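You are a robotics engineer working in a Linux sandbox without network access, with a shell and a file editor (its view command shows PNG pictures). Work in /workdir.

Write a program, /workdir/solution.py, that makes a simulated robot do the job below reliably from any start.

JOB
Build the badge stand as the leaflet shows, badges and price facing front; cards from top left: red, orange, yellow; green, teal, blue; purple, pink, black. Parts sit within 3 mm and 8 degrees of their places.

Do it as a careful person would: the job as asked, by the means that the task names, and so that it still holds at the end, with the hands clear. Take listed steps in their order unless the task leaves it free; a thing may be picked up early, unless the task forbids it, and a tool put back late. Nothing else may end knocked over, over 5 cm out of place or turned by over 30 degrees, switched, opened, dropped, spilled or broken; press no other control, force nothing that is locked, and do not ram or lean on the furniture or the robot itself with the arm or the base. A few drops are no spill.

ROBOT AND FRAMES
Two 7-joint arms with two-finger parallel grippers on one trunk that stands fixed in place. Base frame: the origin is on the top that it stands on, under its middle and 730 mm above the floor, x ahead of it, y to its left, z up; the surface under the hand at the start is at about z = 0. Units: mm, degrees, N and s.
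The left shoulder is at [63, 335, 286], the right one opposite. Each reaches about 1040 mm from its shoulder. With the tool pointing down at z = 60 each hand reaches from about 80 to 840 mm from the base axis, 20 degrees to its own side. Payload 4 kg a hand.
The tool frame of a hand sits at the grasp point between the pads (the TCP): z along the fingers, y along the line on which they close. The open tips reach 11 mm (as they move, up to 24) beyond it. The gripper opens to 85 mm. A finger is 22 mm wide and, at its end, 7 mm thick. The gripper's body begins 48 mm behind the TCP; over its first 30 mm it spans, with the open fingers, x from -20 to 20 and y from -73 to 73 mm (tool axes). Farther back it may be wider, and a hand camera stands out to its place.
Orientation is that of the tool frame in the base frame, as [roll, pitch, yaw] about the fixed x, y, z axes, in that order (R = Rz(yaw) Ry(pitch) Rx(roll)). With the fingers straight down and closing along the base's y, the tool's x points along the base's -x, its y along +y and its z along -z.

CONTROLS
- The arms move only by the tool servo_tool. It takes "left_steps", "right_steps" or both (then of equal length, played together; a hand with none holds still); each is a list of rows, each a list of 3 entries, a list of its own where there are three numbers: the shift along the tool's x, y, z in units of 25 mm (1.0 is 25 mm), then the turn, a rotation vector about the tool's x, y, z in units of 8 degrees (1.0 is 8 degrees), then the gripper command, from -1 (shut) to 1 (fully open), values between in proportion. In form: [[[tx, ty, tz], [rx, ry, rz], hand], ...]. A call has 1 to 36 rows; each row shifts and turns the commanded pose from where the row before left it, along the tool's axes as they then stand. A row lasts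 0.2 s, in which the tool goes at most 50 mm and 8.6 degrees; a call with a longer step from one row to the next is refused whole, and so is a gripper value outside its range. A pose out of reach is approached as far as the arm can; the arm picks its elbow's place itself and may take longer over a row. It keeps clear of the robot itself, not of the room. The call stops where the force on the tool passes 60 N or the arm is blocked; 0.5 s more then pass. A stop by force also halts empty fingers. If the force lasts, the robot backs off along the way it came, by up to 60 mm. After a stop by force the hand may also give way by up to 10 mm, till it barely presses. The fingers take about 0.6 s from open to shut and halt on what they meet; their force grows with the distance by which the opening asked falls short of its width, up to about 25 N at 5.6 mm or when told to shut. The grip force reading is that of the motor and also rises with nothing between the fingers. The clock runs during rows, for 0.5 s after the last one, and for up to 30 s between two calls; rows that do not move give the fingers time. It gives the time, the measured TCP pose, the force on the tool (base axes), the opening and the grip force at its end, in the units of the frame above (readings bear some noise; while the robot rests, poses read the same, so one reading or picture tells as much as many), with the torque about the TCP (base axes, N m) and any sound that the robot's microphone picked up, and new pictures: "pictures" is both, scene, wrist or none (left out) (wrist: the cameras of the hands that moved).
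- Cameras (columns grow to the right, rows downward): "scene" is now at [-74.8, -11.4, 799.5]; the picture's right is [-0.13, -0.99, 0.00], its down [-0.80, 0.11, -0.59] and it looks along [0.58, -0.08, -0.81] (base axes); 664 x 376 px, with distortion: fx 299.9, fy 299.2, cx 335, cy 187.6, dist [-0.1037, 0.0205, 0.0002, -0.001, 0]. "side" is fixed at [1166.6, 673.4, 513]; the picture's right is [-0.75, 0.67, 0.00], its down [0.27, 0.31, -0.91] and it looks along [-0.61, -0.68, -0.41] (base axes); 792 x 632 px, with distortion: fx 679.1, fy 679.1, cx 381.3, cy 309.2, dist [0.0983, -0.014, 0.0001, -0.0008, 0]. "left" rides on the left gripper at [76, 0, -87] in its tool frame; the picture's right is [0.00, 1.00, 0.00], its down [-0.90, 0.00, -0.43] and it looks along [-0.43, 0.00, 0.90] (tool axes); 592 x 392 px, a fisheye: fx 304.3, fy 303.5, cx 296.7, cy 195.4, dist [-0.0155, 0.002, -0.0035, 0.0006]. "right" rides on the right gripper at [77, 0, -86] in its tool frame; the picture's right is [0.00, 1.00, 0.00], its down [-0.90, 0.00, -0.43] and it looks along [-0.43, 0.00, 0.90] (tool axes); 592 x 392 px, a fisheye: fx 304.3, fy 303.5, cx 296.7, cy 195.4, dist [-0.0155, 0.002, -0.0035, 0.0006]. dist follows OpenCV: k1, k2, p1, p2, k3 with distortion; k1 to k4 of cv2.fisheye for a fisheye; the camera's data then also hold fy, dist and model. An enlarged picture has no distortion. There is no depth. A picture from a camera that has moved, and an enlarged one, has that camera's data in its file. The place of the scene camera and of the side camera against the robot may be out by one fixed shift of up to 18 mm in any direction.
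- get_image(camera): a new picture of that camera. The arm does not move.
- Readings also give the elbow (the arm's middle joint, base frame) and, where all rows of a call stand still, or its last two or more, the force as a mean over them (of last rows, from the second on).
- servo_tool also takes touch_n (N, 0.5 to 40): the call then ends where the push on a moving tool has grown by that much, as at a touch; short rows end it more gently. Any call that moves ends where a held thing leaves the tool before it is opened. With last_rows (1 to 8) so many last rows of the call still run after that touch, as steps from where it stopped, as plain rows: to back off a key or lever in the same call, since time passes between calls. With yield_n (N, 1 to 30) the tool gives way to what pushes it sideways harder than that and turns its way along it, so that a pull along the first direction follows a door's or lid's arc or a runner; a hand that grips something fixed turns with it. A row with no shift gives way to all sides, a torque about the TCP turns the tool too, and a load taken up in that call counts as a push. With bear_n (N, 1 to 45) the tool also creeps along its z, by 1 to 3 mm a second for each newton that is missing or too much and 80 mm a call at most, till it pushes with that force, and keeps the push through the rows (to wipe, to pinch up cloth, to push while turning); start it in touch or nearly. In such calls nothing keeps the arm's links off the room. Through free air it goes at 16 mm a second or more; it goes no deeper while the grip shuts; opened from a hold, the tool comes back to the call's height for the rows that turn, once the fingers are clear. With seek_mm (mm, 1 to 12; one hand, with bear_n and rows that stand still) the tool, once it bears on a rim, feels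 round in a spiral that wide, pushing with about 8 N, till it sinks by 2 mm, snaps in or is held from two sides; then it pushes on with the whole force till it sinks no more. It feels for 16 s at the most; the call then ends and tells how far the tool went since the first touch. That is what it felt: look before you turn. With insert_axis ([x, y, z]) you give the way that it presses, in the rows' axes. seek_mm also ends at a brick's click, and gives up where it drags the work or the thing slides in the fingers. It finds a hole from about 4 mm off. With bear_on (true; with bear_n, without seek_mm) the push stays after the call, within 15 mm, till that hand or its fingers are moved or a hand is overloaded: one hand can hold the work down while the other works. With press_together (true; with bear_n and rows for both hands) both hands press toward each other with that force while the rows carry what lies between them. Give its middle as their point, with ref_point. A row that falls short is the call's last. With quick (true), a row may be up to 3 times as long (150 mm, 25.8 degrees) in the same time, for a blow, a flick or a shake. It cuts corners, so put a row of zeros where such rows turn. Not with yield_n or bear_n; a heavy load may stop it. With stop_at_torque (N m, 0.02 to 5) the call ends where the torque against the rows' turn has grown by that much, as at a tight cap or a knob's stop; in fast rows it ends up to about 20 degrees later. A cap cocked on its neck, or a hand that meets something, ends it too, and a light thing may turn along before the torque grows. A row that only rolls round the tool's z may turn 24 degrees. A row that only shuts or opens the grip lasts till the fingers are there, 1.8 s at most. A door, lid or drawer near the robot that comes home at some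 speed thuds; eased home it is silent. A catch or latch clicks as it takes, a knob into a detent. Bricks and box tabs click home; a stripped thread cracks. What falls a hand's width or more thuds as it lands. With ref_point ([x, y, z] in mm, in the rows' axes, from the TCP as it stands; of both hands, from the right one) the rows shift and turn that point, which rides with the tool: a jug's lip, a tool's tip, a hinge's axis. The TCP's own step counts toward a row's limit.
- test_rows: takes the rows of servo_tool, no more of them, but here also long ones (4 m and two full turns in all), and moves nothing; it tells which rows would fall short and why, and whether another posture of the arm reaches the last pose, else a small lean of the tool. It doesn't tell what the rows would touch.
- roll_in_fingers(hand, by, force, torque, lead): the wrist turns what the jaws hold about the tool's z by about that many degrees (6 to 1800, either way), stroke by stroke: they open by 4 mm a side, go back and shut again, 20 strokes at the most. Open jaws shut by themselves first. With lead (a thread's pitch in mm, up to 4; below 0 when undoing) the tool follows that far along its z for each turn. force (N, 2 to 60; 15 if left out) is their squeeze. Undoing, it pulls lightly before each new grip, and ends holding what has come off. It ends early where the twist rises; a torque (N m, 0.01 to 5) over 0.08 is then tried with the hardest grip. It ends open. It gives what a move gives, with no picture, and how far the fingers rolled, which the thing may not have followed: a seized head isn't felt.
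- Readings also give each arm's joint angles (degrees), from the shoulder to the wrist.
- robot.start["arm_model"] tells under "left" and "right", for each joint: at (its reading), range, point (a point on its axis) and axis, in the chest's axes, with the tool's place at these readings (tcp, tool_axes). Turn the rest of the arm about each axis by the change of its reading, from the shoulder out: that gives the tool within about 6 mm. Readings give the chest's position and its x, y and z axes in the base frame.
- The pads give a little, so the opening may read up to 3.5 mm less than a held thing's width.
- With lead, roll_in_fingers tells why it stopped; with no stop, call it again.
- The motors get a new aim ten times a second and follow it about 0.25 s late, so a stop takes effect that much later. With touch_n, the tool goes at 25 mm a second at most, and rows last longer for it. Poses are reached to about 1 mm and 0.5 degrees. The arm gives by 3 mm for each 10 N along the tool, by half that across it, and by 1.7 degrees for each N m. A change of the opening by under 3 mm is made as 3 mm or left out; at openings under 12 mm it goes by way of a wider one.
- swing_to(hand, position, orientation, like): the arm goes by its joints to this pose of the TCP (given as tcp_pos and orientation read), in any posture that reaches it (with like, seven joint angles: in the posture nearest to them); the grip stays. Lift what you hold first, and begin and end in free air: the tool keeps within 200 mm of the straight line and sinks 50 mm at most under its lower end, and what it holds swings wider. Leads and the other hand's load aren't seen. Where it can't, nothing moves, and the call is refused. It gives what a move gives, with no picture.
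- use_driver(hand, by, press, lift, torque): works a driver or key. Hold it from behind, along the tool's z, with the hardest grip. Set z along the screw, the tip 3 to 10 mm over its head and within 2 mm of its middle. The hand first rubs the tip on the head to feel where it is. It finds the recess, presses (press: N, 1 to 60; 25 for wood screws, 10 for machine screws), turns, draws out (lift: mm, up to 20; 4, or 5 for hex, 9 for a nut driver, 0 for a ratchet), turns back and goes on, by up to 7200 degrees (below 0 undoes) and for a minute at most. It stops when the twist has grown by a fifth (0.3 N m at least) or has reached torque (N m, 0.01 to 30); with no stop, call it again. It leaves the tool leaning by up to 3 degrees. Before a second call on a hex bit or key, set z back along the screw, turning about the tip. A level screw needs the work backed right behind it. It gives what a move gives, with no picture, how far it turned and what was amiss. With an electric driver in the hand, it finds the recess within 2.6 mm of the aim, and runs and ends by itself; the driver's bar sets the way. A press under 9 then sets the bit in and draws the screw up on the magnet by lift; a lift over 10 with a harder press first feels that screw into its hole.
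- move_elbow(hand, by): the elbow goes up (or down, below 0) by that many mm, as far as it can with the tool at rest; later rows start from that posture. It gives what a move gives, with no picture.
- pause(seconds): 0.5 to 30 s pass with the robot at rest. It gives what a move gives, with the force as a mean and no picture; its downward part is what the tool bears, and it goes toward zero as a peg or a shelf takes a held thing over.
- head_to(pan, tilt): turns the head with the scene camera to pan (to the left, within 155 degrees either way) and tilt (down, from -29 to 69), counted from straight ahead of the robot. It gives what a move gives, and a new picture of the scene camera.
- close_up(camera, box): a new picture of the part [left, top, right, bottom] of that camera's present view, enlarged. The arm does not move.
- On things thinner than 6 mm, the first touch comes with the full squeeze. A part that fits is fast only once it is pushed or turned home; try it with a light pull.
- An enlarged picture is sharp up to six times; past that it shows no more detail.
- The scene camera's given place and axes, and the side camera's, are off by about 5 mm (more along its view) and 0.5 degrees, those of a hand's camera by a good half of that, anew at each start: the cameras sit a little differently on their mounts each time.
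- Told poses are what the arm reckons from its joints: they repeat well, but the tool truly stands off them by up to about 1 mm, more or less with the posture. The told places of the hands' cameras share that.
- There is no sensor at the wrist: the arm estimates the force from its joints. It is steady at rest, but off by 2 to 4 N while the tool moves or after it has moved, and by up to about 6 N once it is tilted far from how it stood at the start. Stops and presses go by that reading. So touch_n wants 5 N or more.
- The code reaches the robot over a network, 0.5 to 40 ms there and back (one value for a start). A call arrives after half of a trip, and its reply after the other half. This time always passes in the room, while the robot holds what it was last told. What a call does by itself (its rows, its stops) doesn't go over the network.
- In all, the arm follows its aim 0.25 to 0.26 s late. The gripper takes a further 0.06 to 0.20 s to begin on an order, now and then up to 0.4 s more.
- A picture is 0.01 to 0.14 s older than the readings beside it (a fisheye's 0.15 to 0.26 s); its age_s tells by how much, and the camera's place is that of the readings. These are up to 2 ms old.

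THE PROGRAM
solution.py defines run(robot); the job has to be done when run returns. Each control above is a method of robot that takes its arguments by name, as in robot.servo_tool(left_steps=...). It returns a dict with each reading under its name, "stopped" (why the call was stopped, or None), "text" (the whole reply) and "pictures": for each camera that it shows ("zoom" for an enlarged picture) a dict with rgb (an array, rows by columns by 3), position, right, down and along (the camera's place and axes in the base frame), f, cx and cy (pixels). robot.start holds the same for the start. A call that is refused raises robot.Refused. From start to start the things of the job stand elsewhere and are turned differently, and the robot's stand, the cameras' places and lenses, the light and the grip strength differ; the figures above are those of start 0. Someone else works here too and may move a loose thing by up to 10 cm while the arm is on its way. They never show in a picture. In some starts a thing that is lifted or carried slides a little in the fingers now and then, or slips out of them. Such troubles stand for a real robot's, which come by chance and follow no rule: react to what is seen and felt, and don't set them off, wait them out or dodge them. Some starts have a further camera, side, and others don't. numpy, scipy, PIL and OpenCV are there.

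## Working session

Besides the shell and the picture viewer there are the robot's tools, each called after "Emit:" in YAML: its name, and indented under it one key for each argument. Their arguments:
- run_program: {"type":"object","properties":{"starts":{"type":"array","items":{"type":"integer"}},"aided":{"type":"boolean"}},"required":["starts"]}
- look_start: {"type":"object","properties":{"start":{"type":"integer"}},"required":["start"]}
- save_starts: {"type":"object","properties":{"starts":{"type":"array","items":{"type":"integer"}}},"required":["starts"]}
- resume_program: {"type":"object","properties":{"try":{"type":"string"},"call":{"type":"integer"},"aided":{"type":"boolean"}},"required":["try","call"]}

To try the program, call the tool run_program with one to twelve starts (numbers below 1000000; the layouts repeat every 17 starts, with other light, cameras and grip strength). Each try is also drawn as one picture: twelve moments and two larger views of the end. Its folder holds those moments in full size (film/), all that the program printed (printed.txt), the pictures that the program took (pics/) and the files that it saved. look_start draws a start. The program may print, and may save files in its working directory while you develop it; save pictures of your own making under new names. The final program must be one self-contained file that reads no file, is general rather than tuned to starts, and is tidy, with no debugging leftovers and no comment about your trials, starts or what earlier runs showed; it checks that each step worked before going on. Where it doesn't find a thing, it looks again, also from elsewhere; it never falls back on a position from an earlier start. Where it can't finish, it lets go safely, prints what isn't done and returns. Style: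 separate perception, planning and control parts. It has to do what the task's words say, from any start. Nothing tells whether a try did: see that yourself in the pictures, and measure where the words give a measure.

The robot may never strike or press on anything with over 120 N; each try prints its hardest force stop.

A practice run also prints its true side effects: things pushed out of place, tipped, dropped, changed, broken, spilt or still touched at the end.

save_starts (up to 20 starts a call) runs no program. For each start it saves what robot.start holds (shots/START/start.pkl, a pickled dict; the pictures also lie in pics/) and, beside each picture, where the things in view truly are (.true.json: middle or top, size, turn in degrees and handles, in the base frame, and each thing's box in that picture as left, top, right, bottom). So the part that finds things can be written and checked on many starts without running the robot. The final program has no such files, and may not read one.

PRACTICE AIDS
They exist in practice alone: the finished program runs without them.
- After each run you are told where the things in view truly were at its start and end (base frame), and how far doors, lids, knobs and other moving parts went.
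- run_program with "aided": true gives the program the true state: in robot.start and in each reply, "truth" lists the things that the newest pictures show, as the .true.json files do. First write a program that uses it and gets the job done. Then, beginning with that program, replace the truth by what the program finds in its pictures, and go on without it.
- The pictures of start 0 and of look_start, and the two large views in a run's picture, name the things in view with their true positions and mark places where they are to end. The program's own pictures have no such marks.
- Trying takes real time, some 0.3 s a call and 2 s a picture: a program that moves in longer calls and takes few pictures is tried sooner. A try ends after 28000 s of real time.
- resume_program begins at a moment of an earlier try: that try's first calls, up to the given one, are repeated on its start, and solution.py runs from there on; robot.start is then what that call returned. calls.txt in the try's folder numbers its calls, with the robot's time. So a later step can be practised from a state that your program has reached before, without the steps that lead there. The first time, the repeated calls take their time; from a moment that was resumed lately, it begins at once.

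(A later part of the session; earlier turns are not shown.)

```bash
cd /workdir; kill 10060; cat src/a_geom.py src/b_shape.py src/b2_parts.py
```

```text
import collections
import contextlib
import copy
import functools
import itertools
import math

import cv2
import numpy as np
import scipy.fft
from scipy import ndimage
from scipy.linalg import block_diag
from scipy.optimize import linear_sum_assignment
from scipy.spatial.transform import Rotation

# ============================================================================
# Geometry.  A pose is a 4 x 4 matrix; lengths are in mm, angles in degrees.
# ============================================================================

X, Y, Z = np.eye(3)
HANDS = ("left", "right")


def vec(*values):
    return np.array(values, float)


def unit(v):
    v = np.asarray(v, float)
    return v / np.maximum(np.linalg.norm(v, axis=-1, keepdims=True), 1e-12)


def pose(rot=None, at=(0, 0, 0)):
    T = np.eye(4)
    if rot is not None:
        T[:3, :3] = rot
    T[:3, 3] = at
    return T


def shift(x=0.0, y=0.0, z=0.0):
    return pose(at=(x, y, z))


def turn(axis, degrees):
    return pose(Rotation.from_rotvec(np.radians(degrees) * unit(axis)).as_matrix())


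def inv(T):
    return pose(T[:3, :3].T, -T[:3, :3].T @ T[:3, 3])


def apply(T, points):
    return np.asarray(points, float) @ T[:3, :3].T + T[:3, 3]


def rotvec(R):
    return np.degrees(Rotation.from_matrix(R[:3, :3]).as_rotvec())


def twist(step):
    """The small motion (x, y, z, rx, ry, rz) as a pose."""
    return pose(Rotation.from_rotvec(np.radians(step[3:])).as_matrix(), step[:3])


def untwist(T):
    return np.concatenate([T[:3, 3], rotvec(T)])


def gap(A, B):
    """Distance and angle between two poses."""
    d = untwist(inv(A) @ B)
    return np.linalg.norm(d[:3]), np.linalg.norm(d[3:])


def blend(A, B, s):
    return A @ twist(untwist(inv(A) @ B) * s)


def raised(T, by):
    return shift(z=by) @ T


def at_height(T, z):
    return raised(T, z - T[2, 3])


def upright(x, y, z, yaw):
    return shift(x, y, z) @ turn(Z, yaw)


def yaw_of(T):
    return math.degrees(math.atan2(T[1, 0], T[0, 0]))


def tilt_of(T):
    return math.degrees(math.acos(np.clip(T[2, 2], -1, 1)))


def levelled(T):
    return upright(*T[:3, 3], yaw_of(T))


def spanning(a, b):
    """The pose midway between two points, with x from one to the other and z up."""
    along = unit(b - a)
    side = unit(np.cross(Z + 1e-4 * X, along))
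    return pose(np.array([along, side, np.cross(along, side)]).T, (a + b) / 2)


def tool_down(heading, lean=0.0):
    """Fingers down, the hand camera facing `heading`; `lean` swings the fingers that way."""
    return turn(Z, heading) @ turn(Y, -lean) @ pose(np.diag([-1.0, 1.0, -1.0]))


# ============================================================================
# Shapes: the edges that a camera can measure and the boxes that fill the room.
# ============================================================================


class Shape:
    """Edges cut into short probes, each with its two faces, plus the outline's long edges whole, plus solid boxes."""

    PROBE = 6.0
    WIDE = 50.0

    def __init__(self):
        self.rows = []
        self.outline = []
        self.boxes = []
        self.table = None

    def edge(self, a, b, face1, face2, widths=(WIDE, WIDE), dark=(0, 0, 0), trim=0.8):
        """An edge between two faces of the given widths; `dark` points to its darker side."""
        a, b = np.asarray(a, float), np.asarray(b, float)
        length = np.linalg.norm(b - a)
        trim = min(trim / length, 0.25)
        cuts = np.linspace(trim, 1 - trim, max(1, int(length / self.PROBE + 0.37)) + 1)
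        for s, t in zip(cuts, cuts[1:]):
            self.rows.append(np.concatenate([a + s * (b - a), a + t * (b - a), face1, face2, dark, widths]))

    def solid(self, low, high):
        low, high = np.asarray(low, float), np.asarray(high, float)
        self.boxes.append(((low + high) / 2, np.abs(high - low) / 2))

    def plate(self, outline, thickness, foot=True):
        """A plate along x and z; the outline (x, z) runs anticlockwise from the foot's left end."""
        corners = [vec(x, 0, z) for x, z in outline]
        sides = list(zip(corners, corners[1:] + corners[:1]))
        normals = [np.cross(unit(b - a), -Y) for a, b in sides]
        lengths = [np.linalg.norm(b - a) for a, b in sides]
        half = Y * thickness / 2
        for i, (a, b) in enumerate(sides):
            if lengths[i] > 2 and (foot or i > 0):
                for s in (-1, 1):
                    self.edge(a + s * half, b + s * half, normals[i], s * Y, (thickness, self.WIDE))
            if lengths[i] > 10:
                self.outline += [(a + s * half, b + s * half) for s in ((-1, 1) if thickness > 4 else (0,))]
            if normals[i - 1] @ (b - a) < 0 and (foot or i > 1):
                self.edge(a - half, a + half, normals[i - 1], normals[i], (lengths[i - 1], lengths[i]))

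    def frame(self, centre, u, v, face):
        """The four edges of a dark opening, or of a print, with half sides u and v."""
        for side, run in ((u, v), (-u, v), (v, u), (-v, u)):
            yield centre + side - run, centre + side + run, face, -unit(side)

    def slot(self, centre, u, v):
        for a, b, face, inward in self.frame(centre, u, v, Z):
            self.edge(a, b, face, face, dark=inward, trim=0.5)

    def ring(self, centre, radius, face, hole=False, count=12):
        for angle in np.arange(count) * 2 * math.pi / count:
            out = vec(math.cos(angle), math.sin(angle), 0)
            run = np.cross(Z, out) * radius * 0.2
            mid = centre + out * radius * 0.994
            self.edge(mid - run, mid + run, face, face, dark=-out * hole, trim=0)

    def probes(self, eye):
        """Rows of (start, end, face 1, face 2, dark side, face widths) for an eye in this frame."""
        if self.table is None:
            self.table = np.array(self.rows)
        return self.table

    def landmarks(self):
        """The probes that lie the same from wherever they are seen."""
        return self.probes(None)

    def tracing(self):
        """Points all along the outline, and the way that it runs at each."""
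        samples = [(point, unit(b - a)) for a, b in self.outline
                   for point in np.linspace(a, b, 2 + int(np.linalg.norm(b - a) / 14))]
        return tuple(np.array(column) for column in zip(*samples))

    def solids(self):
        return np.array([box[0] for box in self.boxes]), np.array([box[1] for box in self.boxes])

    def corners(self):
        signs = np.array(list(itertools.product((-1, 1), repeat=3)))
        return np.vstack([centre + signs * half for centre, half in self.boxes])

    def ball(self):
        low, high = self.corners.min(0), self.corners.max(0)
        return (low + high) / 2, np.linalg.norm(high - low) / 2


class Rod(Shape):
    """A chamfered round post, whose outline depends on where it is seen from."""

    def __init__(self, radius, length, chamfer):
        super().__init__()
        self.radius, self.length, self.chamfer = radius, length, chamfer
        self.solid((-radius, -radius, 0), (radius, radius, length))
        self.outline = [apply(turn(Z, angle), [(radius, 0, 0), (radius, 0, length)]) for angle in range(0, 360, 60)]

    def probes(self, eye):
        seen = Shape()
        near = unit(vec(eye[0], eye[1], 0))
        side = np.cross(Z, near)
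        grazing = self.radius / max(math.hypot(eye[0], eye[1]), self.radius * 1.01)
        for s in (-1, 1):
            out = self.radius * (grazing * near + s * math.sqrt(1 - grazing ** 2) * side)
            seen.edge(out + Z * 2 * self.chamfer, out + Z * (self.length - 2 * self.chamfer), near, near)
        for end, outward in ((Z * self.length, Z), (Z * 0, -Z)):
            facing = unit(eye - end) @ outward
            if facing > 0.15:
                seen.ring(end, self.radius - self.chamfer, outward)
                continue
            for angle in np.radians([-50, -25, 0, 25, 50]):
                out = math.cos(angle) * near + math.sin(angle) * side
                mid = end + out * self.radius - self.chamfer * (outward if facing < -0.7 else out)
                run = np.cross(Z, out) * 0.8
                seen.edge(mid - run, mid + run, out, out, trim=0)
        return seen.probes(eye)

    def landmarks(self):
        top = Shape()
        top.ring(Z * self.length, self.radius - self.chamfer / 2, Z)
        return top.landmarks()


class Body:
    """A thing with a shape and a believed pose."""

    def __init__(self, name, shape, at):
        self.name, self.shape, self.pose = name, shape, at

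    def moved(self, to):
        return Body(self.name, self.shape, to)

    def corners(self):
        return apply(self.pose, self.shape.corners)

    def bounds(self):
        corners = self.corners()
        return corners.min(0), corners.max(0)

    def covers(self, points, inset=0.0):
        """Which points lie over the body, if it is a single level block."""
        return (np.abs(apply(inv(self.pose), points)[..., :2]) <= self.shape.corners[:, :2].max(0) - inset).all(-1)


def separation(a, b):
    """A lower bound of the distance between two bodies; negative where they overlap."""
    T = inv(a.pose) @ b.pose
    R = T[:3, :3]
    crossed = np.cross(np.eye(3)[:, None], R.T[None]).reshape(9, 3)
    axes = np.vstack([np.eye(3), R.T, unit(crossed[np.linalg.norm(crossed, axis=1) > 0.05])])
    (ca, ha), (cb, hb) = a.shape.solids, b.shape.solids
    apart = np.abs((ca @ axes.T)[:, None] - (apply(T, cb) @ axes.T)[None])
    return (apart - (ha @ np.abs(axes.T))[:, None] - (hb @ np.abs(axes @ R).T)[None]).max(-1).min()


def clearance(movers, obstacles, enough=40.0):
    """The least separation between the two groups, or `enough` if they are at least that far apart."""
    least = enough
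    for a in movers:
        low, high = a.bounds()
        for b in obstacles:
            other_low, other_high = b.bounds()
            if max((low - other_high).max(), (other_low - high).max()) < least:
                least = min(least, separation(a, b))
    return least


def block(low, high):
    shape = Shape()
    shape.solid(low, high)
    return shape


# ============================================================================
# The kit.  A part's origin is the middle of its foot, x runs along it, z is up,
# and a printed front faces -y.  The base's origin is the middle of its top and
# its x points to the stand's front.
# ============================================================================

MAT_TOP = 9.0
BASE_SIZE = (178.0, 250.0, 20.0)
CHEEK_SLOT = (-9.0, 98.0)
SLATE_SLOT = 76.0
CHEEK_STEPS = ((46.0, 35.0), (0.0, 65.0), (-46.0, 95.0))
CHEEK_NOTCH = (23.5, 6.0)
RAIL_SIZE = (256.0, 22.0, 22.0)
RAIL_NOTCH = (7.0, 5.0)
CARD_PITCH = 62.0
CARD_LEAN = 2.0
POST_HOLE = 114.0
POST_LENGTH = 104.0
HEADER_HEIGHT = 42.0
CARD_ROWS = (("red", "orange", "yellow"), ("green", "teal", "blue"), ("purple", "pink", "black"))


def base_shape():
    shape = Shape()
    a, b, depth = BASE_SIZE[0] / 2, BASE_SIZE[1] / 2, BASE_SIZE[2]
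    shape.plate([(-a, -depth), (a, -depth), (a, 0), (-a, 0)], 2 * b, foot=False)
    shape.solid((-a, -b, -depth), (a, b, 0))
    for side in (-1, 1):
        shape.slot(vec(CHEEK_SLOT[0], side * CHEEK_SLOT[1], 0), X * 70.6, Y * 3.2)
    shape.slot(vec(SLATE_SLOT, 0, 0), X * 1.7, Y * 35.5)
    return shape


def cheek_shape():
    shape = Shape()
    outline, risers = [(-70, 0), (70, 0)], (70, 23, -23, -70)
    for (x, top), front, back in zip(CHEEK_STEPS, risers, risers[1:]):
        near, far, floor = x + CHEEK_NOTCH[0] / 2, x - CHEEK_NOTCH[0] / 2, top - CHEEK_NOTCH[1]
        outline += [(front, top), (near, top), (near, floor), (far, floor), (far, top), (back, top)]
        shape.solid((front, -3, 0), (-70, 3, floor))
        shape.solid((front, -3, 0), (near, 3, top))
        shape.solid((far, -3, 0), (back, 3, top))
    shape.plate(outline, 6.0)
    return shape


def bar_shape(height, notches=()):
    shape = Shape()
    a, b = RAIL_SIZE[0] / 2, RAIL_SIZE[1] / 2
    half, depth = RAIL_NOTCH[0] / 2, RAIL_NOTCH[1]
    cuts = [corner for x in notches for corner in ((x - half, 0), (x - half, depth), (x + half, depth), (x + half, 0))]
    shape.plate([(-a, 0), *cuts, (a, 0), (a, height), (-a, height)], 2 * b + 0.15)
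    shape.solid((-a, -b, 0), (a, b, height))
    return shape


def rail_shape(drilled):
    top = RAIL_SIZE[2]
    shape = bar_shape(top, (-CHEEK_SLOT[1], CHEEK_SLOT[1]))
    for x in (-CARD_PITCH, 0, CARD_PITCH):
        shape.slot(vec(x, 0, top), X * 28.5, Y * 1.1)
    for x in (-POST_HOLE, POST_HOLE) if drilled else ():
        shape.ring(vec(x, 0, top), 6.1, Z, hole=True)
    return shape


def header_shape():
    shape = bar_shape(HEADER_HEIGHT)
    for side in (-1, 1):
        shape.ring(vec(side * POST_HOLE, 0, 0), 6.1, -Z, hole=True)
        for a, b, face, inward in shape.frame(vec(0, side * 11.1, 21), X * 120, Z * 17, side * Y):
            shape.edge(a, b, face, face, dark=inward)
    return shape


def sheet_shape(width, thickness, height):
    shape = Shape()
    a, cut = width / 2, 1.5
    shape.plate([(cut - a, 0), (a - cut, 0), (a, cut), (a, height), (-a, height), (-a, cut)], thickness)
    shape.solid((-a, -thickness / 2, 0), (a, thickness / 2, height))
    return shape


def card_shape():
    shape = sheet_shape(56.0, 1.5, 70.0)
    for a, b, face, _ in shape.frame(vec(0, -0.9, 35.9), X * 25.25, Z * 23.3, -Y):
        shape.edge(a, b, face, face)
    shape.solid((-18, -7, 26), (18, 0, 46))
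    shape.solid((-12, -7, 17), (12, 0, 55))
    return shape


def holder_shape(length, width, height):
    shape = Shape()
    a = length / 2
    shape.plate([(-a, 0), (a, 0), (a, height), (-a, height)], width, foot=False)
    shape.solid((-a, -width / 2, 0), (a, width / 2, height))
    return shape


def leaflet_shape():
    shape = Shape()
    shape.plate([(-210, 0), (210, 0), (210, 297), (-210, 297)], 1.0)
    shape.solid((-210, 0, 0), (210, 3, 297))
    return shape


class Kind:
    """A sort of part: its shape, the holder it waits in, and how it is gripped and seated.

    pinches  grips from above that leave the foot free: (x, lowest z of the pads, closing axis, width)
    clasps   grips for a part that lies anyhow: (middle, closing axis, width)
    depth    how far it sinks into its place
    turns    the ways round that it fits there
    heel     how far it is tipped to enter with one corner first
    play     how far it may stray in its place, along and about its axes
    slump    how far it tips forward there once it is let go
    flips    the ways to lie that have the same outline: (axis, angle)
    printed  the band of heights where its front is printed
    """

    def __init__(self, name, shape, pinches=(), clasps=(), depth=11.0, turns=(0,), heel=0.0, holder=None,
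                 play=(1.0, 1.0, 0.8, 1.5, 0.3, 0.8), slump=0.0, flips=(), printed=None):
        self.name, self.shape, self.pinches, self.clasps, self.holder = name, shape, pinches, clasps, holder
        self.depth, self.turns, self.heel, self.play, self.slump = depth, turns, heel, np.array(play), slump
        self.printed = printed
        self.height = shape.corners[:, 2].max()
        self.middle = Z * self.height / 2
        self.flips = [shift(*self.middle) @ turn(*flip) @ shift(*-self.middle) for flip in ((Z, 0), *flips)]
        self.foot = np.outer((-1, 1), X * (0 if isinstance(shape, Rod) else shape.corners[:, 0].max()))
        self.landmarks = np.vstack([s.landmarks() for s in (shape, holder) if s])
        self.cocks = [shift(*self.foot[int(angle > 0)] - 0.55 * angle * X) @ turn(Y, angle) @
                      shift(*-self.foot[int(angle > 0)]) for angle in (-9, -4, 4, 9) if holder]


def bar_kind(name, shape, height, lows, depth, rolls):
    places = (0, -20, 20, -45, 45, -66, 66, -76, 76)
    pinches = [(x, low, Y, RAIL_SIZE[1]) for low in lows for x in places]
    clasps = [((x, 0, height / 2), axis, width) for x in (*places, -112, 112)
              for axis, width in ((Y, RAIL_SIZE[1]), (Z, height))]
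    return Kind(name, shape, pinches, clasps, depth, (0, 180),
                play=(1.0, 1.0, 0.8, 0.4, 0.15, 0.3), flips=[(X, roll) for roll in rolls])


HALF_TURNS = ((X, 180), (Y, 180), (Z, 180))
BASE = Kind("base", base_shape(), play=(0.9, 0.9, 0.7, 0.06, 0.06, 0.1))
LEAFLET = Kind("leaflet", leaflet_shape())
CHEEK = Kind("cheek", cheek_shape(), [(-40, 62, Y, 6), (-52, 62, Y, 6), (8, 40, Y, 6), (25, 24, Y, 6)],
             [((17, 0, 32.5), Z, 65), ((-10, 0, 32.5), Z, 65), ((-46.5, 0, 79), X, 47), ((36, 0, 17.5), Z, 35),
              ((62, 0, 17.5), Z, 35), *(((x, 0, z), Y, 6) for x, z in ((0, 18), (-52, 18), (52, 18), (-52, 75)))],
             heel=1.9, holder=holder_shape(80, 26.6, 14), play=(1.0, 1.0, 0.8, 0.6, 0.1, 0.2))
RAIL = bar_kind("plain rail", rail_shape(False), RAIL_SIZE[2], (4, 11), 11.0, (90, 180, 270))
DRILLED = bar_kind("drilled rail", rail_shape(True), RAIL_SIZE[2], (4, 11), 11.0, (90, 180, 270))
HEADER = bar_kind("header", header_shape(), HEADER_HEIGHT, (16, 26), 16.0, (180,))
CARD = Kind("card", card_shape(), [(x, 58.5, Y, 1.5) for x in (0, -15, 15)],
            [((0, -2.6, 36), X, 38), *(((0, 0, z), X, 56) for z in (35, 25, 45, 12, 58)), ((0, -2.6, 36), Z, 38),
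             *(((x, 0, z), Y, 1.5) for x, z in ((0, 5), (-22, 6), (22, 6), (-22, 64), (22, 64), (0, 65))),
             *(((x, 0, 35), Z, 70) for x in (-17, 17, 0))],
            holder=holder_shape(48, 16.3, 10), play=(0.8, 0.6, 0.8, 2.0, 0.3, 0.6), slump=4.0,
            flips=HALF_TURNS, printed=(30, 63))
POST = Kind("dowel", Rod(6.0, POST_LENGTH, 1.2), [(0, 74, Y, 12)],
            [((0, 0, z), apply(turn(Z, roll), Y), 12) for z in sorted(range(7, 100, 5), key=lambda z: abs(z - 40))
             for roll in (0, 13, -13, 25, -25)], 16.0,
            range(0, 360, 45), holder=Rod(14, 18, 0.3), play=(1.0, 1.0, 0.8, 1.0, 1.0, 0.01))
SLATE = Kind("price slate", sheet_shape(70.0, 3.0, 32.0), [(0, 14, X, 70)],
             [*(((x, 0, 16), Z, 32) for x in (0, -12, 12, -27, 27)), *(((0, 0, z), X, 70) for z in (16, 8, 24)),
              *(((x, 0, 16), Y, 3) for x in (0, -28, 28))], 9.0,
             heel=2.8, holder=holder_shape(48, 15.8, 12), flips=HALF_TURNS, printed=(19.5, 27))
KIT = {HEADER: 1, RAIL: 2, DRILLED: 1, CHEEK: 2, POST: 2, CARD: 9, SLATE: 1}


class Part(Body):
    """A part of the kit, with the holder that it came in, if it has one.

    `anchor` is where it was found or built in; later measurements start from there, so they do not drift.
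    A sheet's `colour` is that of its rim as the camera saw it, and its `tint` is the same against white.
    """

    def __init__(self, kind, at):
        super().__init__(kind.name, kind.shape, at)
        self.kind = kind
        self.holders = [Body("holder", kind.holder, levelled(at))] if kind.holder else []
        self.colour = self.tint = None
        self.anchor = at
        self.shoved = 0

    @property
    def middle(self):
        return apply(self.pose, self.kind.middle)

    @property
    def stands(self):
        """Whether it stands on its foot in a slot or a hole, where the fingers will set it straight."""
        cocked = abs(self.pose[2, 0]) * self.kind.foot[1, 0] > 2
        return self.kind.holder is not None and tilt_of(self.pose) < 9 and not cocked

    @property
    def gripped(self):
        """The pose that it takes between the fingers."""
        return levelled(self.pose) if self.stands else self.pose


# ============================================================================
# The robot's hand, in its tool frame.
# ============================================================================

CAMERA_MOUNT = shift(76.5, 0, -86.2) @ turn(Z, 90) @ turn(X, -25.5)
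PAD_HALF = 11.0


def fingertip(opening):
    """How far the tips reach beyond the grasp point."""
    return 24.5 - 57.15 * (1 - math.sqrt(1 - ((opening / 2 - 6) / 57.15) ** 2))


@functools.lru_cache(maxsize=None)
def hand_shape(opening):
    shape = Shape()
    inner, tip, knuckle = opening / 2, fingertip(opening), 64 + opening * 10 / 85
    heights = [tip - 37, tip - 42, *np.linspace(tip - 47, -70, 7)]
    outer = [inner + 22, inner + 29, *np.minimum(np.linspace(inner + 37, knuckle + 8, 6), knuckle)]
    within = np.maximum(np.linspace(inner + 1, 4, 8), 4)
    for s in (-1, 1):
        shape.solid((-PAD_HALF, s * inner, tip - 38), (PAD_HALF, s * (inner + 6.6), tip))
        shape.solid((-9, s * inner, tip - 38), (9, s * (inner + 13.5), tip - 6))
        for i, wide in enumerate((14, 14, 14, 20, 20, 20, 20, 20)):
            shape.solid((-wide, s * within[i], heights[i + 1]), (wide, s * outer[i], heights[i]))
    shape.solid((-20, -42, -100), (20, 42, -48))
    shape.solid((-39, -39, -145), (39, 39, -100))
    shape.solid((-47, -47, -355), (47, 47, -145))
    shape.solid((-57, -20, -123), (-30, 20, -82))
    shape.solid((62, -16, -116), (100, 16, -82))
    shape.solid((40, -47, -178), (88, 47, -138))
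    return shape


def link_body(a, b, radius):
    half = np.linalg.norm(b - a) / 2
    return Body("arm", block((-half - radius, -radius, -radius), (half, radius, radius)), spanning(a, b))
```

```bash
cd /workdir; cat src/e_plan.py
```

```text
class Seat:
    """A place in the stand: the kind of part it takes, the seats that carry it, and the part once it is in."""

    def __init__(self, name, kind, bearers=(), mouth=None):
        self.name, self.kind, self.bearers, self.mouth = name, kind, bearers, mouth
        self.part = None
        self.tries = 0

    def carriers(self):
        return [seat.part for seat in self.bearers]

    def suits(self, part):
        return part.kind is self.kind and (part.kind is not CARD or part.name == self.name)

    def goal(self, above=None):
        """The part's pose when it is home, or when its foot is that far above the mouth."""
        mouth = self.mouth(*(part.pose for part in self.carriers()))
        return mouth @ shift(z=-self.kind.depth if above is None else above)

    def rest(self):
        return self.goal() @ turn(X, self.kind.slump)

    def entering(self, above, end):
        """The part's pose on its way in: that end of its foot leads, drawn in a little, until it is below the mouth."""
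        sign = np.sign(self.kind.heel) * (1 if end > 1 else -1)
        corner = self.kind.foot[int(sign > 0)]
        inward, tip = np.interp(above, (-3.5, -1.5), (0, 1.5)), np.interp(above, (-8, -5), (0, self.kind.heel))
        return self.goal(above) @ shift(*corner - sign * inward * X) @ turn(Y, sign * tip) @ shift(*-corner)

    def height(self, part):
        """How far the lower end of the part's foot is above the mouth."""
        return apply(inv(self.goal(0)) @ part.pose, self.kind.foot)[:, 2].min()

    def miss(self, at, above=None):
        """How far the worse end of the foot of a part at that pose is from its goal, along each axis."""
        return np.abs(apply(inv(self.goal(above)) @ at, self.kind.foot) - self.kind.foot).max(0)

    def take(self, part):
        """Counts the part as built in if it sits here within the tolerance, and tells whether it does."""
        for at in (part.pose @ turn(Z, angle) for angle in self.kind.turns):
            if np.linalg.norm(self.miss(at)) < SEATED_MM and tilt_of(inv(self.rest()) @ at) < SEATED_DEGREES:
                self.part, part.pose, part.anchor = part, at, at
                return True
        return False

    def scopes(self, part):
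        """For each carrier, points round the bits of it and of the part that are to meet."""
        mouth, scopes = self.goal(0), []
        for carrier in self.carriers():
            middle, reach = 0 * X, np.abs(self.kind.shape.corners).max(0) + 32
            if len(self.bearers) > 1:
                middle, reach = apply(inv(mouth), carrier.middle) * X, vec(45, 45, 60)
            points = apply(inv(mouth), np.vstack([part.corners(), carrier.corners()]))
            scopes.append(apply(mouth, np.clip(points, middle - reach, middle + reach)))
        return scopes


def leaflet_steps(base):
    """The leaflet's steps, each a list of seats.  Facing the stand's front, left to right is along the base's y."""

    def fixed(T):
        return lambda carrier: carrier @ T

    def bridging(point):
        return lambda left, right: spanning(apply(left, point), apply(right, point))

    ground = Seat("base", BASE)
    ground.part = base
    sides = (("left", -1), ("right", 1))
    cheeks = [Seat(f"{name} cheek", CHEEK, [ground], fixed(shift(CHEEK_SLOT[0], s * CHEEK_SLOT[1])))
              for name, s in sides]
    rails = [Seat(f"{name} rail", kind, cheeks, bridging(vec(x, 0, top)))
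             for name, kind, (x, top) in zip(("low", "middle", "top"), (RAIL, RAIL, DRILLED), CHEEK_STEPS)]
    lean = turn(X, CARD_LEAN)
    cards = [[Seat(f"{colour} card", CARD, [rail], fixed(shift((i - 1) * CARD_PITCH, 0, RAIL_SIZE[2]) @ lean))
              for i, colour in enumerate(row)] for row, rail in zip(CARD_ROWS, rails[::-1])]
    posts = [Seat(f"{name} dowel", POST, rails[-1:], fixed(shift(s * POST_HOLE, 0, RAIL_SIZE[2]))) for name, s in sides]
    header = Seat("header", HEADER, posts, bridging(vec(0, 0, POST_LENGTH)))
    slate = Seat("price slate", SLATE, [ground], fixed(shift(SLATE_SLOT) @ turn(Z, 90)))
    return [cheeks, rails[:2], rails[2:], *cards, posts, [header], [slate]]


class Grip:
    """A way for one arm to hold a part: the tool's pose in the part's frame, and the jaws' width."""

    def __init__(self, arm, part, tool, width, cost):
        self.arm, self.part, self.tool, self.width, self.cost = arm, part, tool, width, cost
        self.opening = width + 2 * JAW_ROOM[0]
        self.spin = 0

    @property
    def delicate(self):
        """Whether it takes a card by its edges, which must be held but not squeezed."""
        return self.part.kind is CARD and self.width > 50

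    def at(self, part_pose):
        return part_pose @ self.tool

    def turned(self, degrees):
        """The same grip on a part that looks alike when turned by that much."""
        grip = copy.copy(self)
        grip.tool = turn(Z, degrees) @ self.tool
        return grip

    def straddles(self):
        """Whether nothing but the pads' faces meets the part."""
        hand = Body("hand", hand_shape(math.ceil(self.width + 1)), self.tool)
        return separation(hand, self.part.moved(np.eye(4))) > 0.2

    def fit_opening(self, poses, obstacles, margin):
        """Narrows the opening until the hand keeps the margin at these poses; tells whether it does."""
        if all(self.arm.kin.reaches(T, 6, 5 * margin) for T in poses):
            for opening in (self.width + 2 * room for room in JAW_ROOM):
                if opening <= self.opening and all(clearance(self.arm.bodies(T, opening), obstacles) >= margin
                                                   for T in poses):
                    self.opening = opening
                    return True
        return False


def backed(T, by):
    """The tool pose drawn back as nearly upward as the open pads can slide."""
    return shift(*by * unit(Z - T[2, 1] * T[:3, 1])) @ T


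def plumb(T):
    """The tool pose, swung about the grasp point until it points straight down."""
    return pose(turn(np.cross(T[:3, 2], -Z), 180 - tilt_of(T))[:3, :3] @ T[:3, :3], T[:3, 3])


def squared(hold, planned):
    """The part's pose in the hand once the pads have centred it and turned it flat against them."""
    step = untwist(hold @ inv(planned))
    return twist(step * vec(1, 0, 1, 0, 1, 0)) @ planned


def doubt_at(frame, spread):
    """Spreads along and about the axes of a frame that is given in a part's, as a covariance in the part's axes."""
    R, lever = frame[:3, :3], np.cross(np.eye(3), frame[:3, 3])
    carry = np.block([[R, np.radians(lever @ R)], [np.zeros((3, 3)), R]])
    return carry @ np.diag(np.square(spread)) @ carry.T


def doubt_in_hand(hold, spread):
    return doubt_at(inv(hold) @ shift(z=12), spread)


def held_poses(arm):
    """Where the load may be, each with how unsure that is: as it was gripped, slid down, or swung about the pads."""
    slides = [shift(z=-by) @ arm.pose for by in (4, 10)]
    swings = [arm.pose @ shift(z=12) @ turn(Y, angle) @ shift(z=-12) for angle in (-6, 6)]
    return [*((arm.pose @ arm.grasp, doubt_in_hand(arm.grasp, doubt)) for doubt in (FIRM_DOUBT, HOLD_DOUBT)),
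            *((tool @ arm.grasp, doubt_in_hand(arm.grasp, SLID_DOUBT)) for tool in slides + swings)]


def rosette(radius):
    """Offsets that pass through the middle in every direction while they sink a little."""
    steps = np.arange(1, 37)
    out = radius * np.sin(steps * math.pi / 3)
    way = np.radians(90 + 10 * steps)
    return zip(out * np.cos(way), out * np.sin(way), np.maximum(0.5 - 0.5 * steps, -1.5 - steps / 36))


def seating_grips(arms, part, seat):
    """Grips that leave the foot free, best first: upright, central, by the nearer arm, its camera on the outside."""
    grips, usual, goal = [], part.kind.pinches[0], seat.goal()
    for arm, pinch, flip, lean in itertools.product(arms, part.kind.pinches, (0, 180), range(-45, 46, 5)):
        x, low, axis, width = pinch
        tool, tip = tool_down(flip + (90 if axis is X else 0), lean), fingertip(width)
        pad = tool[:3, 2] * (tip - 8)
        tool = shift(x - pad[0], -pad[1], low - tip * tool[2, 2] + PAD_HALF * abs(tool[2, 0])) @ tool
        cost = abs(lean) / 8 + abs(x - usual[0]) / 25 + abs(low - usual[1]) / 3
        cost -= arm.sign * (part.pose[1, 3] / 150 + 0.2 * (goal @ tool)[1, 0])
        grips.append(Grip(arm, part, tool, width, cost))
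    return sorted(grips, key=lambda grip: grip.cost)


def handiest(grip, at):
    """The turns that leave the part alike, first those with the camera on the far side and the most reach left."""
    poses = {angle: grip.turned(angle).at(at) for angle in grip.part.kind.turns}
    return sorted(poses, key=lambda angle: -poses[angle][0, 0] - grip.arm.kin.slack(poses[angle]) / 100)


def for_seat(grip, seat, obstacles, margin):
    """The grip, turned so that the hand can set the part into the seat, or None."""
    for angle in handiest(grip, seat.goal()):
        turned = grip.turned(angle)
        poses = [turned.at(seat.goal(above)) for above in (None, HIGH_HOVER)]
        if turned.fit_opening(poses, obstacles, margin) and turned.straddles():
            return turned
    return None


def choose_grip(arms, part, seat, scene):
    """The cheapest grip on the part that works both where it is and at the seat, or None."""
    options = [grip for grip in seating_grips(arms, part, seat) if grip.at(part.gripped)[2, 2] < -0.5]
    obstacles = scene.bodies(part) + (scene.ground if tilt_of(part.gripped) > 3 else [])
    for margin, option in itertools.product((3.5, 1.5), options):
        grip = for_seat(option, seat, obstacles, margin)
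        for spin in handiest(grip, part.gripped) if grip else ():
            T = grip.turned(spin).at(part.gripped)
            if grip.fit_opening([T, backed(T, LIFT)], obstacles, margin):
                grip.spin, grip.cost = spin, grip.cost - margin
                return grip
    return None


def choose_part(arms, parts, seat, twin, scene):
    """The grip on whichever part suits the seat, bearing in mind that the other must suit its twin."""
    plans = []
    for part in parts:
        grip = choose_grip(arms, part, seat, scene)
        if grip:
            rest = [choose_grip(arms, other, twin, scene) for other in parts if twin and other is not part]
            plans.append((grip.cost + sum(later.cost if later else 20 for later in rest), grip))
    return min(plans, key=lambda plan: plan[0])[1] if plans else None


def clasping_grips(arms, part, scene):
    """Grips, best first, that lift the part however it lies, reaching as far round it as the ground allows."""
    options = []
    obstacles = scene.bodies(part) + [ground for ground in scene.ground if separation(part, ground) > -5]
    for (rank, (middle, axis, width)), way in itertools.product(enumerate(part.kind.clasps), (1, -1)):
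        for angle in np.arange(0, 360, 7.5):
            along = apply(turn(axis, angle), X if axis is Z else Z)
            frame = pose(np.array([np.cross(way * axis, along), way * axis, along]).T, middle)
            T = part.pose @ frame
            for arm in [arm for arm in arms if T[2, 2] < -0.55 and arm.kin.reaches(T @ shift(z=-15), 0, 0)]:
                cost = 3 * rank / len(part.kind.clasps) + (180 - tilt_of(T) - min(arm.kin.ease(T), 30)) / 15
                cost -= arm.sign * T[1, 3] / 300
                options.append((cost + angle % 15 / 5, arm, frame, width))
    for cost, arm, frame, width in sorted(options, key=lambda option: option[0]):
        for depth in (12, 8, 5.5, 4, 3, 2, 1):
            grip = Grip(arm, part, frame @ shift(z=depth - fingertip(width)), width, cost)
            T = grip.at(part.pose)
            if grip.straddles() and clearance(arm.bodies(T, width), obstacles) > -0.7 and \
                    grip.fit_opening([T, backed(T, LIFT)], obstacles, 1.2):
                yield grip
                break


def way_out(arm, obstacles):
    """Waypoints that lift the load into the open: straight up if nothing is over it, or else aslant at first."""

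    @functools.lru_cache(maxsize=None)
    def space(*by):
        T = shift(*by) @ arm.aim
        return min(clearance(arm.laden(T), obstacles, 12), arm.kin.slack(T))

    ways, column = [], np.outer((0, 15, 35, 65, 110), Z)
    for aside, heading, rise in itertools.product((0, 15, 30, 55, 85), range(0, 360, 45), (LIFT, 6)):
        step = apply(turn(Z, heading), vec(aside, 0, rise))
        spare = [space(*s * step) - min(space(0, 0, 0), 0) + 0.5 for s in (0.2, 0.45, 0.7)]
        ways.append((min(*spare, *(space(*step + up) - 2 for up in column)), step))
        if ways[-1][0] > 0:
            break
    step = max(ways, key=lambda way: way[0])[1]
    top = next((up for i, up in enumerate(column) if min(space(*step + by) for by in column[i:]) > 8), column[-1])
    return [shift(*by) @ arm.aim for by in (step, step + top)[:1 + top.any()]]


def openings(part, scene):
    """Shifts, best first, that take a part to a more open place on the mat, past as little as can be."""
    obstacles, options = scene.bodies(part), []
    for length, heading in itertools.product((40, 75, 120), range(0, 360, 15)):
        step = apply(turn(Z, heading), length * X)
        if scene.mat.covers(part.middle + step, 25):
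            way = [part.moved(shift(*s * step) @ part.pose) for s in np.arange(1, 0, -8 / length)]
            headroom = sum(clearance([part.moved(raised(way[0].pose, up))], obstacles, 45) for up in (0, 25, 60))
            options.append((length / 8 - headroom - 5 * clearance(way, obstacles, 0), step))
    return [step for _, step in sorted(options, key=lambda option: option[0])]


def fingerings(arms, part, points, way, headings):
    """Ways, best first, for the shut fingers to meet a part as they come along that way: the arm and its tool pose."""
    options, finger = [], Body("hand", hand_shape(0), None)
    for point, heading, lean, side in itertools.product(points, headings, *[(0, 10, -10, 25, -25)] * 2):
        T = shift(*point) @ tool_down(heading, lean) @ turn(X, side) @ shift(z=-fingertip(0))
        T = shift(*-160 * way) @ raised(T, point[2] - finger.moved(T).bounds()[0][2])
        for _ in range(6):
            T = shift(*way * (separation(finger.moved(T), part) - 3)) @ T
        cost = math.hypot(lean, side) / 10 + np.linalg.norm(point - part.middle) / 15
        options += [(cost - arm.sign * T[1, 3] / 300, arm, T) for arm in arms if arm.kin.reaches(T, 6, 10)]
    return [option[1:] for option in sorted(options, key=lambda option: option[0])]


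def shoves(arms, part, scene):
    """Ways, best first, to shift a part: the arm, where it sets its shut fingers down, its step, and whether it drags.

    The fingers push the part from behind; on the smooth base they may also drag it by its top.
    """
    obstacles, low, tops = scene.bodies(part), part.bounds()[0][2], []
    if low > scene.base.bounds()[1][2] - 2:
        points = apply(part.pose, [*dict.fromkeys(clasp[0] for clasp in part.kind.clasps)][:8])
        tops = [(arm, T, True) for arm, T in fingerings(arms, part, points, -Z, range(0, 360, 45))[:150]]
    for step in openings(part, scene)[:40]:
        headings = math.degrees(math.atan2(step[1], step[0])) + np.arange(0, 360, 90)
        behind = fingerings(arms, part, [vec(*part.middle[:2], low)], unit(step), headings)
        for arm, T, drags in [(arm, raised(T, 3), False) for arm, T in behind] + tops:
            way = [raised(T, 30), *(shift(*s * step) @ T for s in np.linspace(0, 1, 9)), shift(*step) @ raised(T, 30)]
            if all(clearance(arm.bodies(at, 0), obstacles, 2) >= 2 and arm.kin.reaches(at, 4, 6) for at in way):
                yield arm, T, step, drags
                break


def standing_off(grip, at, other):
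    """The tool pose, drawn straight back from the grip, where the hand is in open air beside the other arm."""
    for by in range(0, 200, 10):
        T = grip.at(at) @ shift(z=-by)
        if clearance(grip.arm.bodies(T, grip.opening), [grip.part.moved(at), *other], 60) > 48:
            break
    return T


def meetings(giver, taker, obstacles):
    """Poses for a part at which both grips on it can be had, each hand coming from its own side.

    The best are low over open ground, where a fall would do no harm.
    """
    a, b = giver.tool[:3, 2], taker.tool[:3, 2]
    down, across = unit(a + b), unit(b - a) * giver.arm.sign
    centred = pose(np.array([np.cross(down, across), across, -down])) @ shift(*(giver.tool + taker.tool)[:3, 3] / -2)
    options, shaft = [], Body("shaft", block((-20, -20, 0), (20, 20, 300)), None)
    for x, y, z in itertools.product((440, 520, 600), (0, 90, -90, 210, -210), (160, 230, 300, 370)):
        here, below = [], max(0, clearance([shaft.moved(shift(x, y))], obstacles, 60)) / 4 - z / 40
        for yaw, pitch, roll in itertools.product((0, 30, -30), (0, 20, -20), (0, 15, -15)):
            at = upright(x, y, z, yaw) @ turn(Y, pitch) @ turn(X, roll) @ centred
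            poses = [(grip.arm.kin, grip.at(at) @ shift(z=-by)) for grip in (giver, taker) for by in (0, 100)]
            if all(kin.slack(T) > 25 for kin, T in poses) and (ease := min(kin.ease(T) for kin, T in poses)) > 12:
                here.append((min(30, ease) + below - (abs(yaw) + abs(roll)) / 15, at))
        options += sorted(here, key=lambda option: -option[0])[:3]
    for _, at in sorted(options, key=lambda option: -option[0]):
        arms = [grip.arm.bodies(grip.at(at), grip.opening) for grip in (giver, taker)]
        if clearance([*arms[0], *arms[1], giver.part.moved(at)], obstacles) > 35 and \
                min(clearance(arms[0][1:], arms[1]), clearance(arms[0], arms[1][1:])) > 30:
            yield at


def can_meet(giver, taker):
    """Whether the two hands can come at the part together, and draw back from it, without touching."""
    if not -0.75 < giver.tool[:3, 2] @ taker.tool[:3, 2] < 0.65:
        return False
    return all(separation(*(Body("hand", hand_shape(round(grip.opening)), grip.tool @ shift(z=-by))
                            for grip, by in zip((giver, taker), backs))) > 5
               for backs in ((0, 0), (0, 20), (20, 0), (0, 45), (45, 0)))


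def hand_overs(giver, other, seat, scene):
    """Ways to pass a held part on, best first: the other arm's grip for the seat, and the part's pose meanwhile."""
    obstacles = scene.bodies(giver.part)
    for option in seating_grips([other], giver.part, seat):
        if any(can_meet(giver, option.turned(angle)) for angle in seat.kind.turns):
            grip = for_seat(option, seat, obstacles, 2.5)
            for spin in seat.kind.turns if grip else ():
                if can_meet(giver, grip.turned(spin)):
                    for at in itertools.islice(meetings(giver, grip.turned(spin), obstacles), 2):
                        grip.spin = spin
                        yield grip, at


def showings(giver, other, scene):
    """Ways to hold a sheet up so that the other arm's camera faces its front: both arms' tool poses."""
    for dip, heading in itertools.product((115, 130), range(0, 360, 45)):
        tool = shift(*giver.part.kind.middle) @ turn(X, 90) @ look_pose(0 * X, 230, heading, dip)
        viewer = Grip(other, giver.part, tool, 70, 0)
        if giver.tool[1, 2] < 0.5 and can_meet(giver, viewer):
            for at in itertools.islice(meetings(giver, viewer, scene.bodies(giver.part)), 1):
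                yield giver.at(at), viewer.at(at)


def choose_rescue(arms, parts, seat, scene):
    """A grip that lifts one of the parts, if possible such that the other arm can take it over for the seat."""
    grips = [grip for part in parts for grip in itertools.islice(clasping_grips(arms, part, scene), 25)]
    passable = (grip for grip in grips if next(hand_overs(grip, arms[grip.arm is arms[0]], seat, scene), None))
    return next(itertools.chain(passable, grips), None)


def room(arm, T, obstacles, other):
    """How far the arm and its load stay from the things, and less by a margin from the other arm."""
    movers = arm.laden(T)
    return min(clearance(movers, obstacles), clearance(movers, other, 60) - 20)


def route(arm, start, goal, obstacles, other):
    """Waypoints that take the arm to the goal clear of everything, or None.

    It rises, crosses as low as it can and comes down; an empty hand in open air may go straight or slant.
    """
    kin, ends = arm.kin, (start, goal)
    tight = min(6, *(kin.ease(T) - 3 for T in ends))
    free = [room(arm, T, obstacles, other) for T in ends]
    open_air = [arm.load is None and space > 24 for space in free]

    def clear(A, B, margin):
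        way, length, whirl = kin.line(A, B)
        stops = (way(s) for s in np.linspace(0, 1, 2 + int(length / 20 + whirl / 6)))
        return all(kin.slack(T) > 2 and kin.ease(T) > tight and room(arm, T, obstacles, other) >= margin for T in stops)

    @functools.lru_cache(maxsize=None)
    def exits(end, height):
        T, margin = ends[end], min(8.0, free[end] / 2, free[end] - 1.5)
        slants = (0 * X, arm.sign * Y, -X, X)[:4 if open_air[end] else 1]
        for attitude, slant in itertools.product((T, plumb(T))[:1 + int(tilt_of(T) < 165)], slants):
            top = shift(*0.7 * slant * (height - T[2, 3])) @ at_height(attitude, height)
            top = kin.eased(top, min(15, kin.slack(T)))
            if clear(T, top, 20 if slant.any() else margin):
                return [T, top][not open_air[end]:]
        return [T][not open_air[end]:]

    for margin, height in itertools.product((16, 7), np.arange(max(T[2, 3] for T in ends), 420, 20)):
        for over in itertools.product(exits(0, height), exits(1, height)) if free[1] > -1.5 else ():
            if clear(*over, margin + 6 * any(open_air)):
                return [T for T, before in zip([*over, goal], [start, *over]) if max(gap(before, T)) > 0.5]
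    return None


def passage(arm, other, goal, obstacles):
    """Moves, as (arm, waypoints), that bring the arm to the goal; either arm may have to stand aside first."""
    for legs in ([(arm, goal)],
                 [(other, parked(other)), (arm, goal)],
                 [(other, parked(other)), (arm, parked(arm)), (arm, goal)],
                 [(arm, parked(arm)), (other, parked(other)), (arm, goal)]):
        at, moves = {arm: arm.aim, other: other.aim}, []
        if other.load is not None:
            legs = [leg for leg in legs if leg[0] is arm]
        for mover, to in legs:
            still = other if mover is arm else arm
            path = route(mover, at[mover], to, obstacles, still.laden(at[still]))
            if path is None:
                break
            moves.append((mover, path))
            at[mover] = to
        else:
            return moves
    return None


def resting_places(arm, attitude, scene):
    """Tool poses, roomiest first, that hold the load just above a free patch of the mat or the base."""
    obstacles, places = scene.bodies(arm.load), []
    for x, y, angle, ground in itertools.product(range(400, 781, 30), range(-390, 391, 30), (0, 90, -90),
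                                                 (scene.mat, scene.base)):
        T = upright(x, y, 0, angle) @ pose(attitude[:3, :3])
        T = raised(T, ground.bounds()[1][2] + 12 - arm.load.moved(T @ arm.hold).bounds()[0][2])
        if ground.covers(arm.load.moved(T @ arm.hold).corners()).all() and arm.kin.slack(T) > 30:
            others = [body for body in obstacles if body is not ground]
            places.append((clearance(arm.laden(T), others, 60) - gap(T, arm.aim)[0] / 30, T))
    return [T for _, T in sorted(places, key=lambda place: -place[0])[:20] if arm.kin.reaches(T)]


def parked(arm):
    return shift(480, arm.sign * 400, 330) @ tool_down(-arm.sign * 90)


def viewpoints(arm, target, obstacles, other, headings, dips, distances):
    """Poses from which the arm can look at the target, well clear of everything, with the way up open."""
    for heading, dip, distance, above in itertools.product(headings, dips, distances, (8, -12)):
        T = look_pose(target, distance, heading, dip, above)
        if arm.kin.slack(T) > 12 and T[2, 2] < -0.6 and T[2, 3] > 70 and arm.kin.reaches(T):
            column = [body for z in np.arange(T[2, 3], max(T[2, 3] + 1, 300), 70) for body in arm.bodies(at_height(T, z), 85)]
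            if clearance(column[:2], obstacles) > 25 and clearance(column, other, 60) > 45:
                yield T


class Lookouts:
    """The places from which one arm can watch the other hold a part at a given pose, and what each would tell.

    They keep clear of the worker there and at the poses that it will be `passing`.
    """

    def __init__(self, observer, grip, at, carriers, passing, obstacles):
        worker, T, bodies = grip.arm, grip.at(at), [grip.part.moved(at), *carriers]
        at_work = worker.bodies(T, grip.width)
        busy = [body for tool in (T, *passing) for body in worker.bodies(tool, 40)]
        self.observer, self.spent = observer, []
        self.places = list(viewpoints(observer, at[:3, 3], [*obstacles, bodies[0]], busy,
                                      -observer.sign * np.arange(30, 211, 20), (24, 36, 50, 65), (240, 320, 400, 500)))
        stay = observer.bodies(observer.aim, 85)
        if clearance(stay, [*obstacles, bodies[0]]) > 25 and clearance(stay, busy, 60) > 45:
            self.places.append(observer.aim)
        feet = apply(at, grip.part.kind.foot)
        self.gains = [forecast(observer.view(place, at_work + observer.bodies(place, 85)), bodies, obstacles,
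                               STANCE_DOUBT, feet) for place in self.places]
        prior = block_diag(doubt_in_hand(inv(grip.tool), HOLD_DOUBT), *(np.diag(c.kind.play ** 2) for c in carriers))
        self.known = np.linalg.inv(prior) + forecast(worker.view(T, at_work), bodies, obstacles, STANCE_DOUBT, feet)
        self.levers = [self.lever(bodies, foot) for foot in feet]

    @staticmethod
    def lever(bodies, point):
        """How the bodies' motions move a point of the first against the nearest of the others, chiefly sideways."""
        nearest = sorted(bodies[1:], key=lambda body: np.linalg.norm(body.pose[:3, 3] - point))[:1]
        columns = []
        for body in bodies:
            R, sign = body.pose[:3, :3], (body is bodies[0]) - (body in nearest)
            columns += [sign * R, sign * np.radians(np.cross(R.T, point - body.pose[:3, 3])).T]
        return np.diag([1, 1, 0.5]) @ np.hstack(columns)

    def best(self, used=()):
        """The places that add most to those used; one that has been tried in vain counts for less."""
        known, options = self.known, []
        for other in used if self.places else ():
            known = known + self.gains[np.argmin([sum(gap(place, other)) for place in self.places])]
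        for place, gain in zip(self.places, self.gains):
            if all(gap(place, other)[0] > 70 for other in used):
                cover = np.linalg.inv(known + gain)
                doubt = math.sqrt(max(np.trace(lever @ cover @ lever.T) for lever in self.levers))
                stale = sum(gap(place, other)[0] < 70 for other in self.spent)
                options.append((doubt * (1 + 0.25 * stale - 0.1 * (max(gap(place, self.observer.aim)) < 3)), place))
        return [place for _, place in sorted(options, key=lambda option: option[0])[:6]]


def ring_of_views(arms, points, obstacles, count, sought):
    """Poses, for each arm, that between them see the points well, and from sides as different as can be."""
    target = points.mean(0)
    options = [(arm, T) for arm in arms
               for T in viewpoints(arm, target, obstacles, [], range(0, 360, 30), (45, 62, 80), (260, 330, 430))]
    eyes = np.array([apply(T, CAMERA_MOUNT[:3, 3]) - target for _, T in options]).reshape(-1, 3)
    screens = [body for body in obstacles if body is not sought]
    covered = [np.any([hidden(points, target + eye, body, 0) for body in screens], 0).mean() for eye in eyes]
    novelty, chosen = np.full(len(options), 0.8), []
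    for _ in range(min(count, len(options))):
        chosen.append(np.argmax(novelty - np.linalg.norm(eyes, axis=1) / 900 + unit(eyes)[:, 2] / 4 - 0.6 * vec(*covered)))
        novelty = np.minimum(novelty, np.linalg.norm(unit(eyes) - unit(eyes[chosen[-1]]), axis=1))
        novelty[chosen] = -9
    return {arm: sorted((options[i][1] for i in chosen if options[i][0] is arm),
                        key=lambda T: arm.kin.posture(T)[6]) for arm in arms}
```

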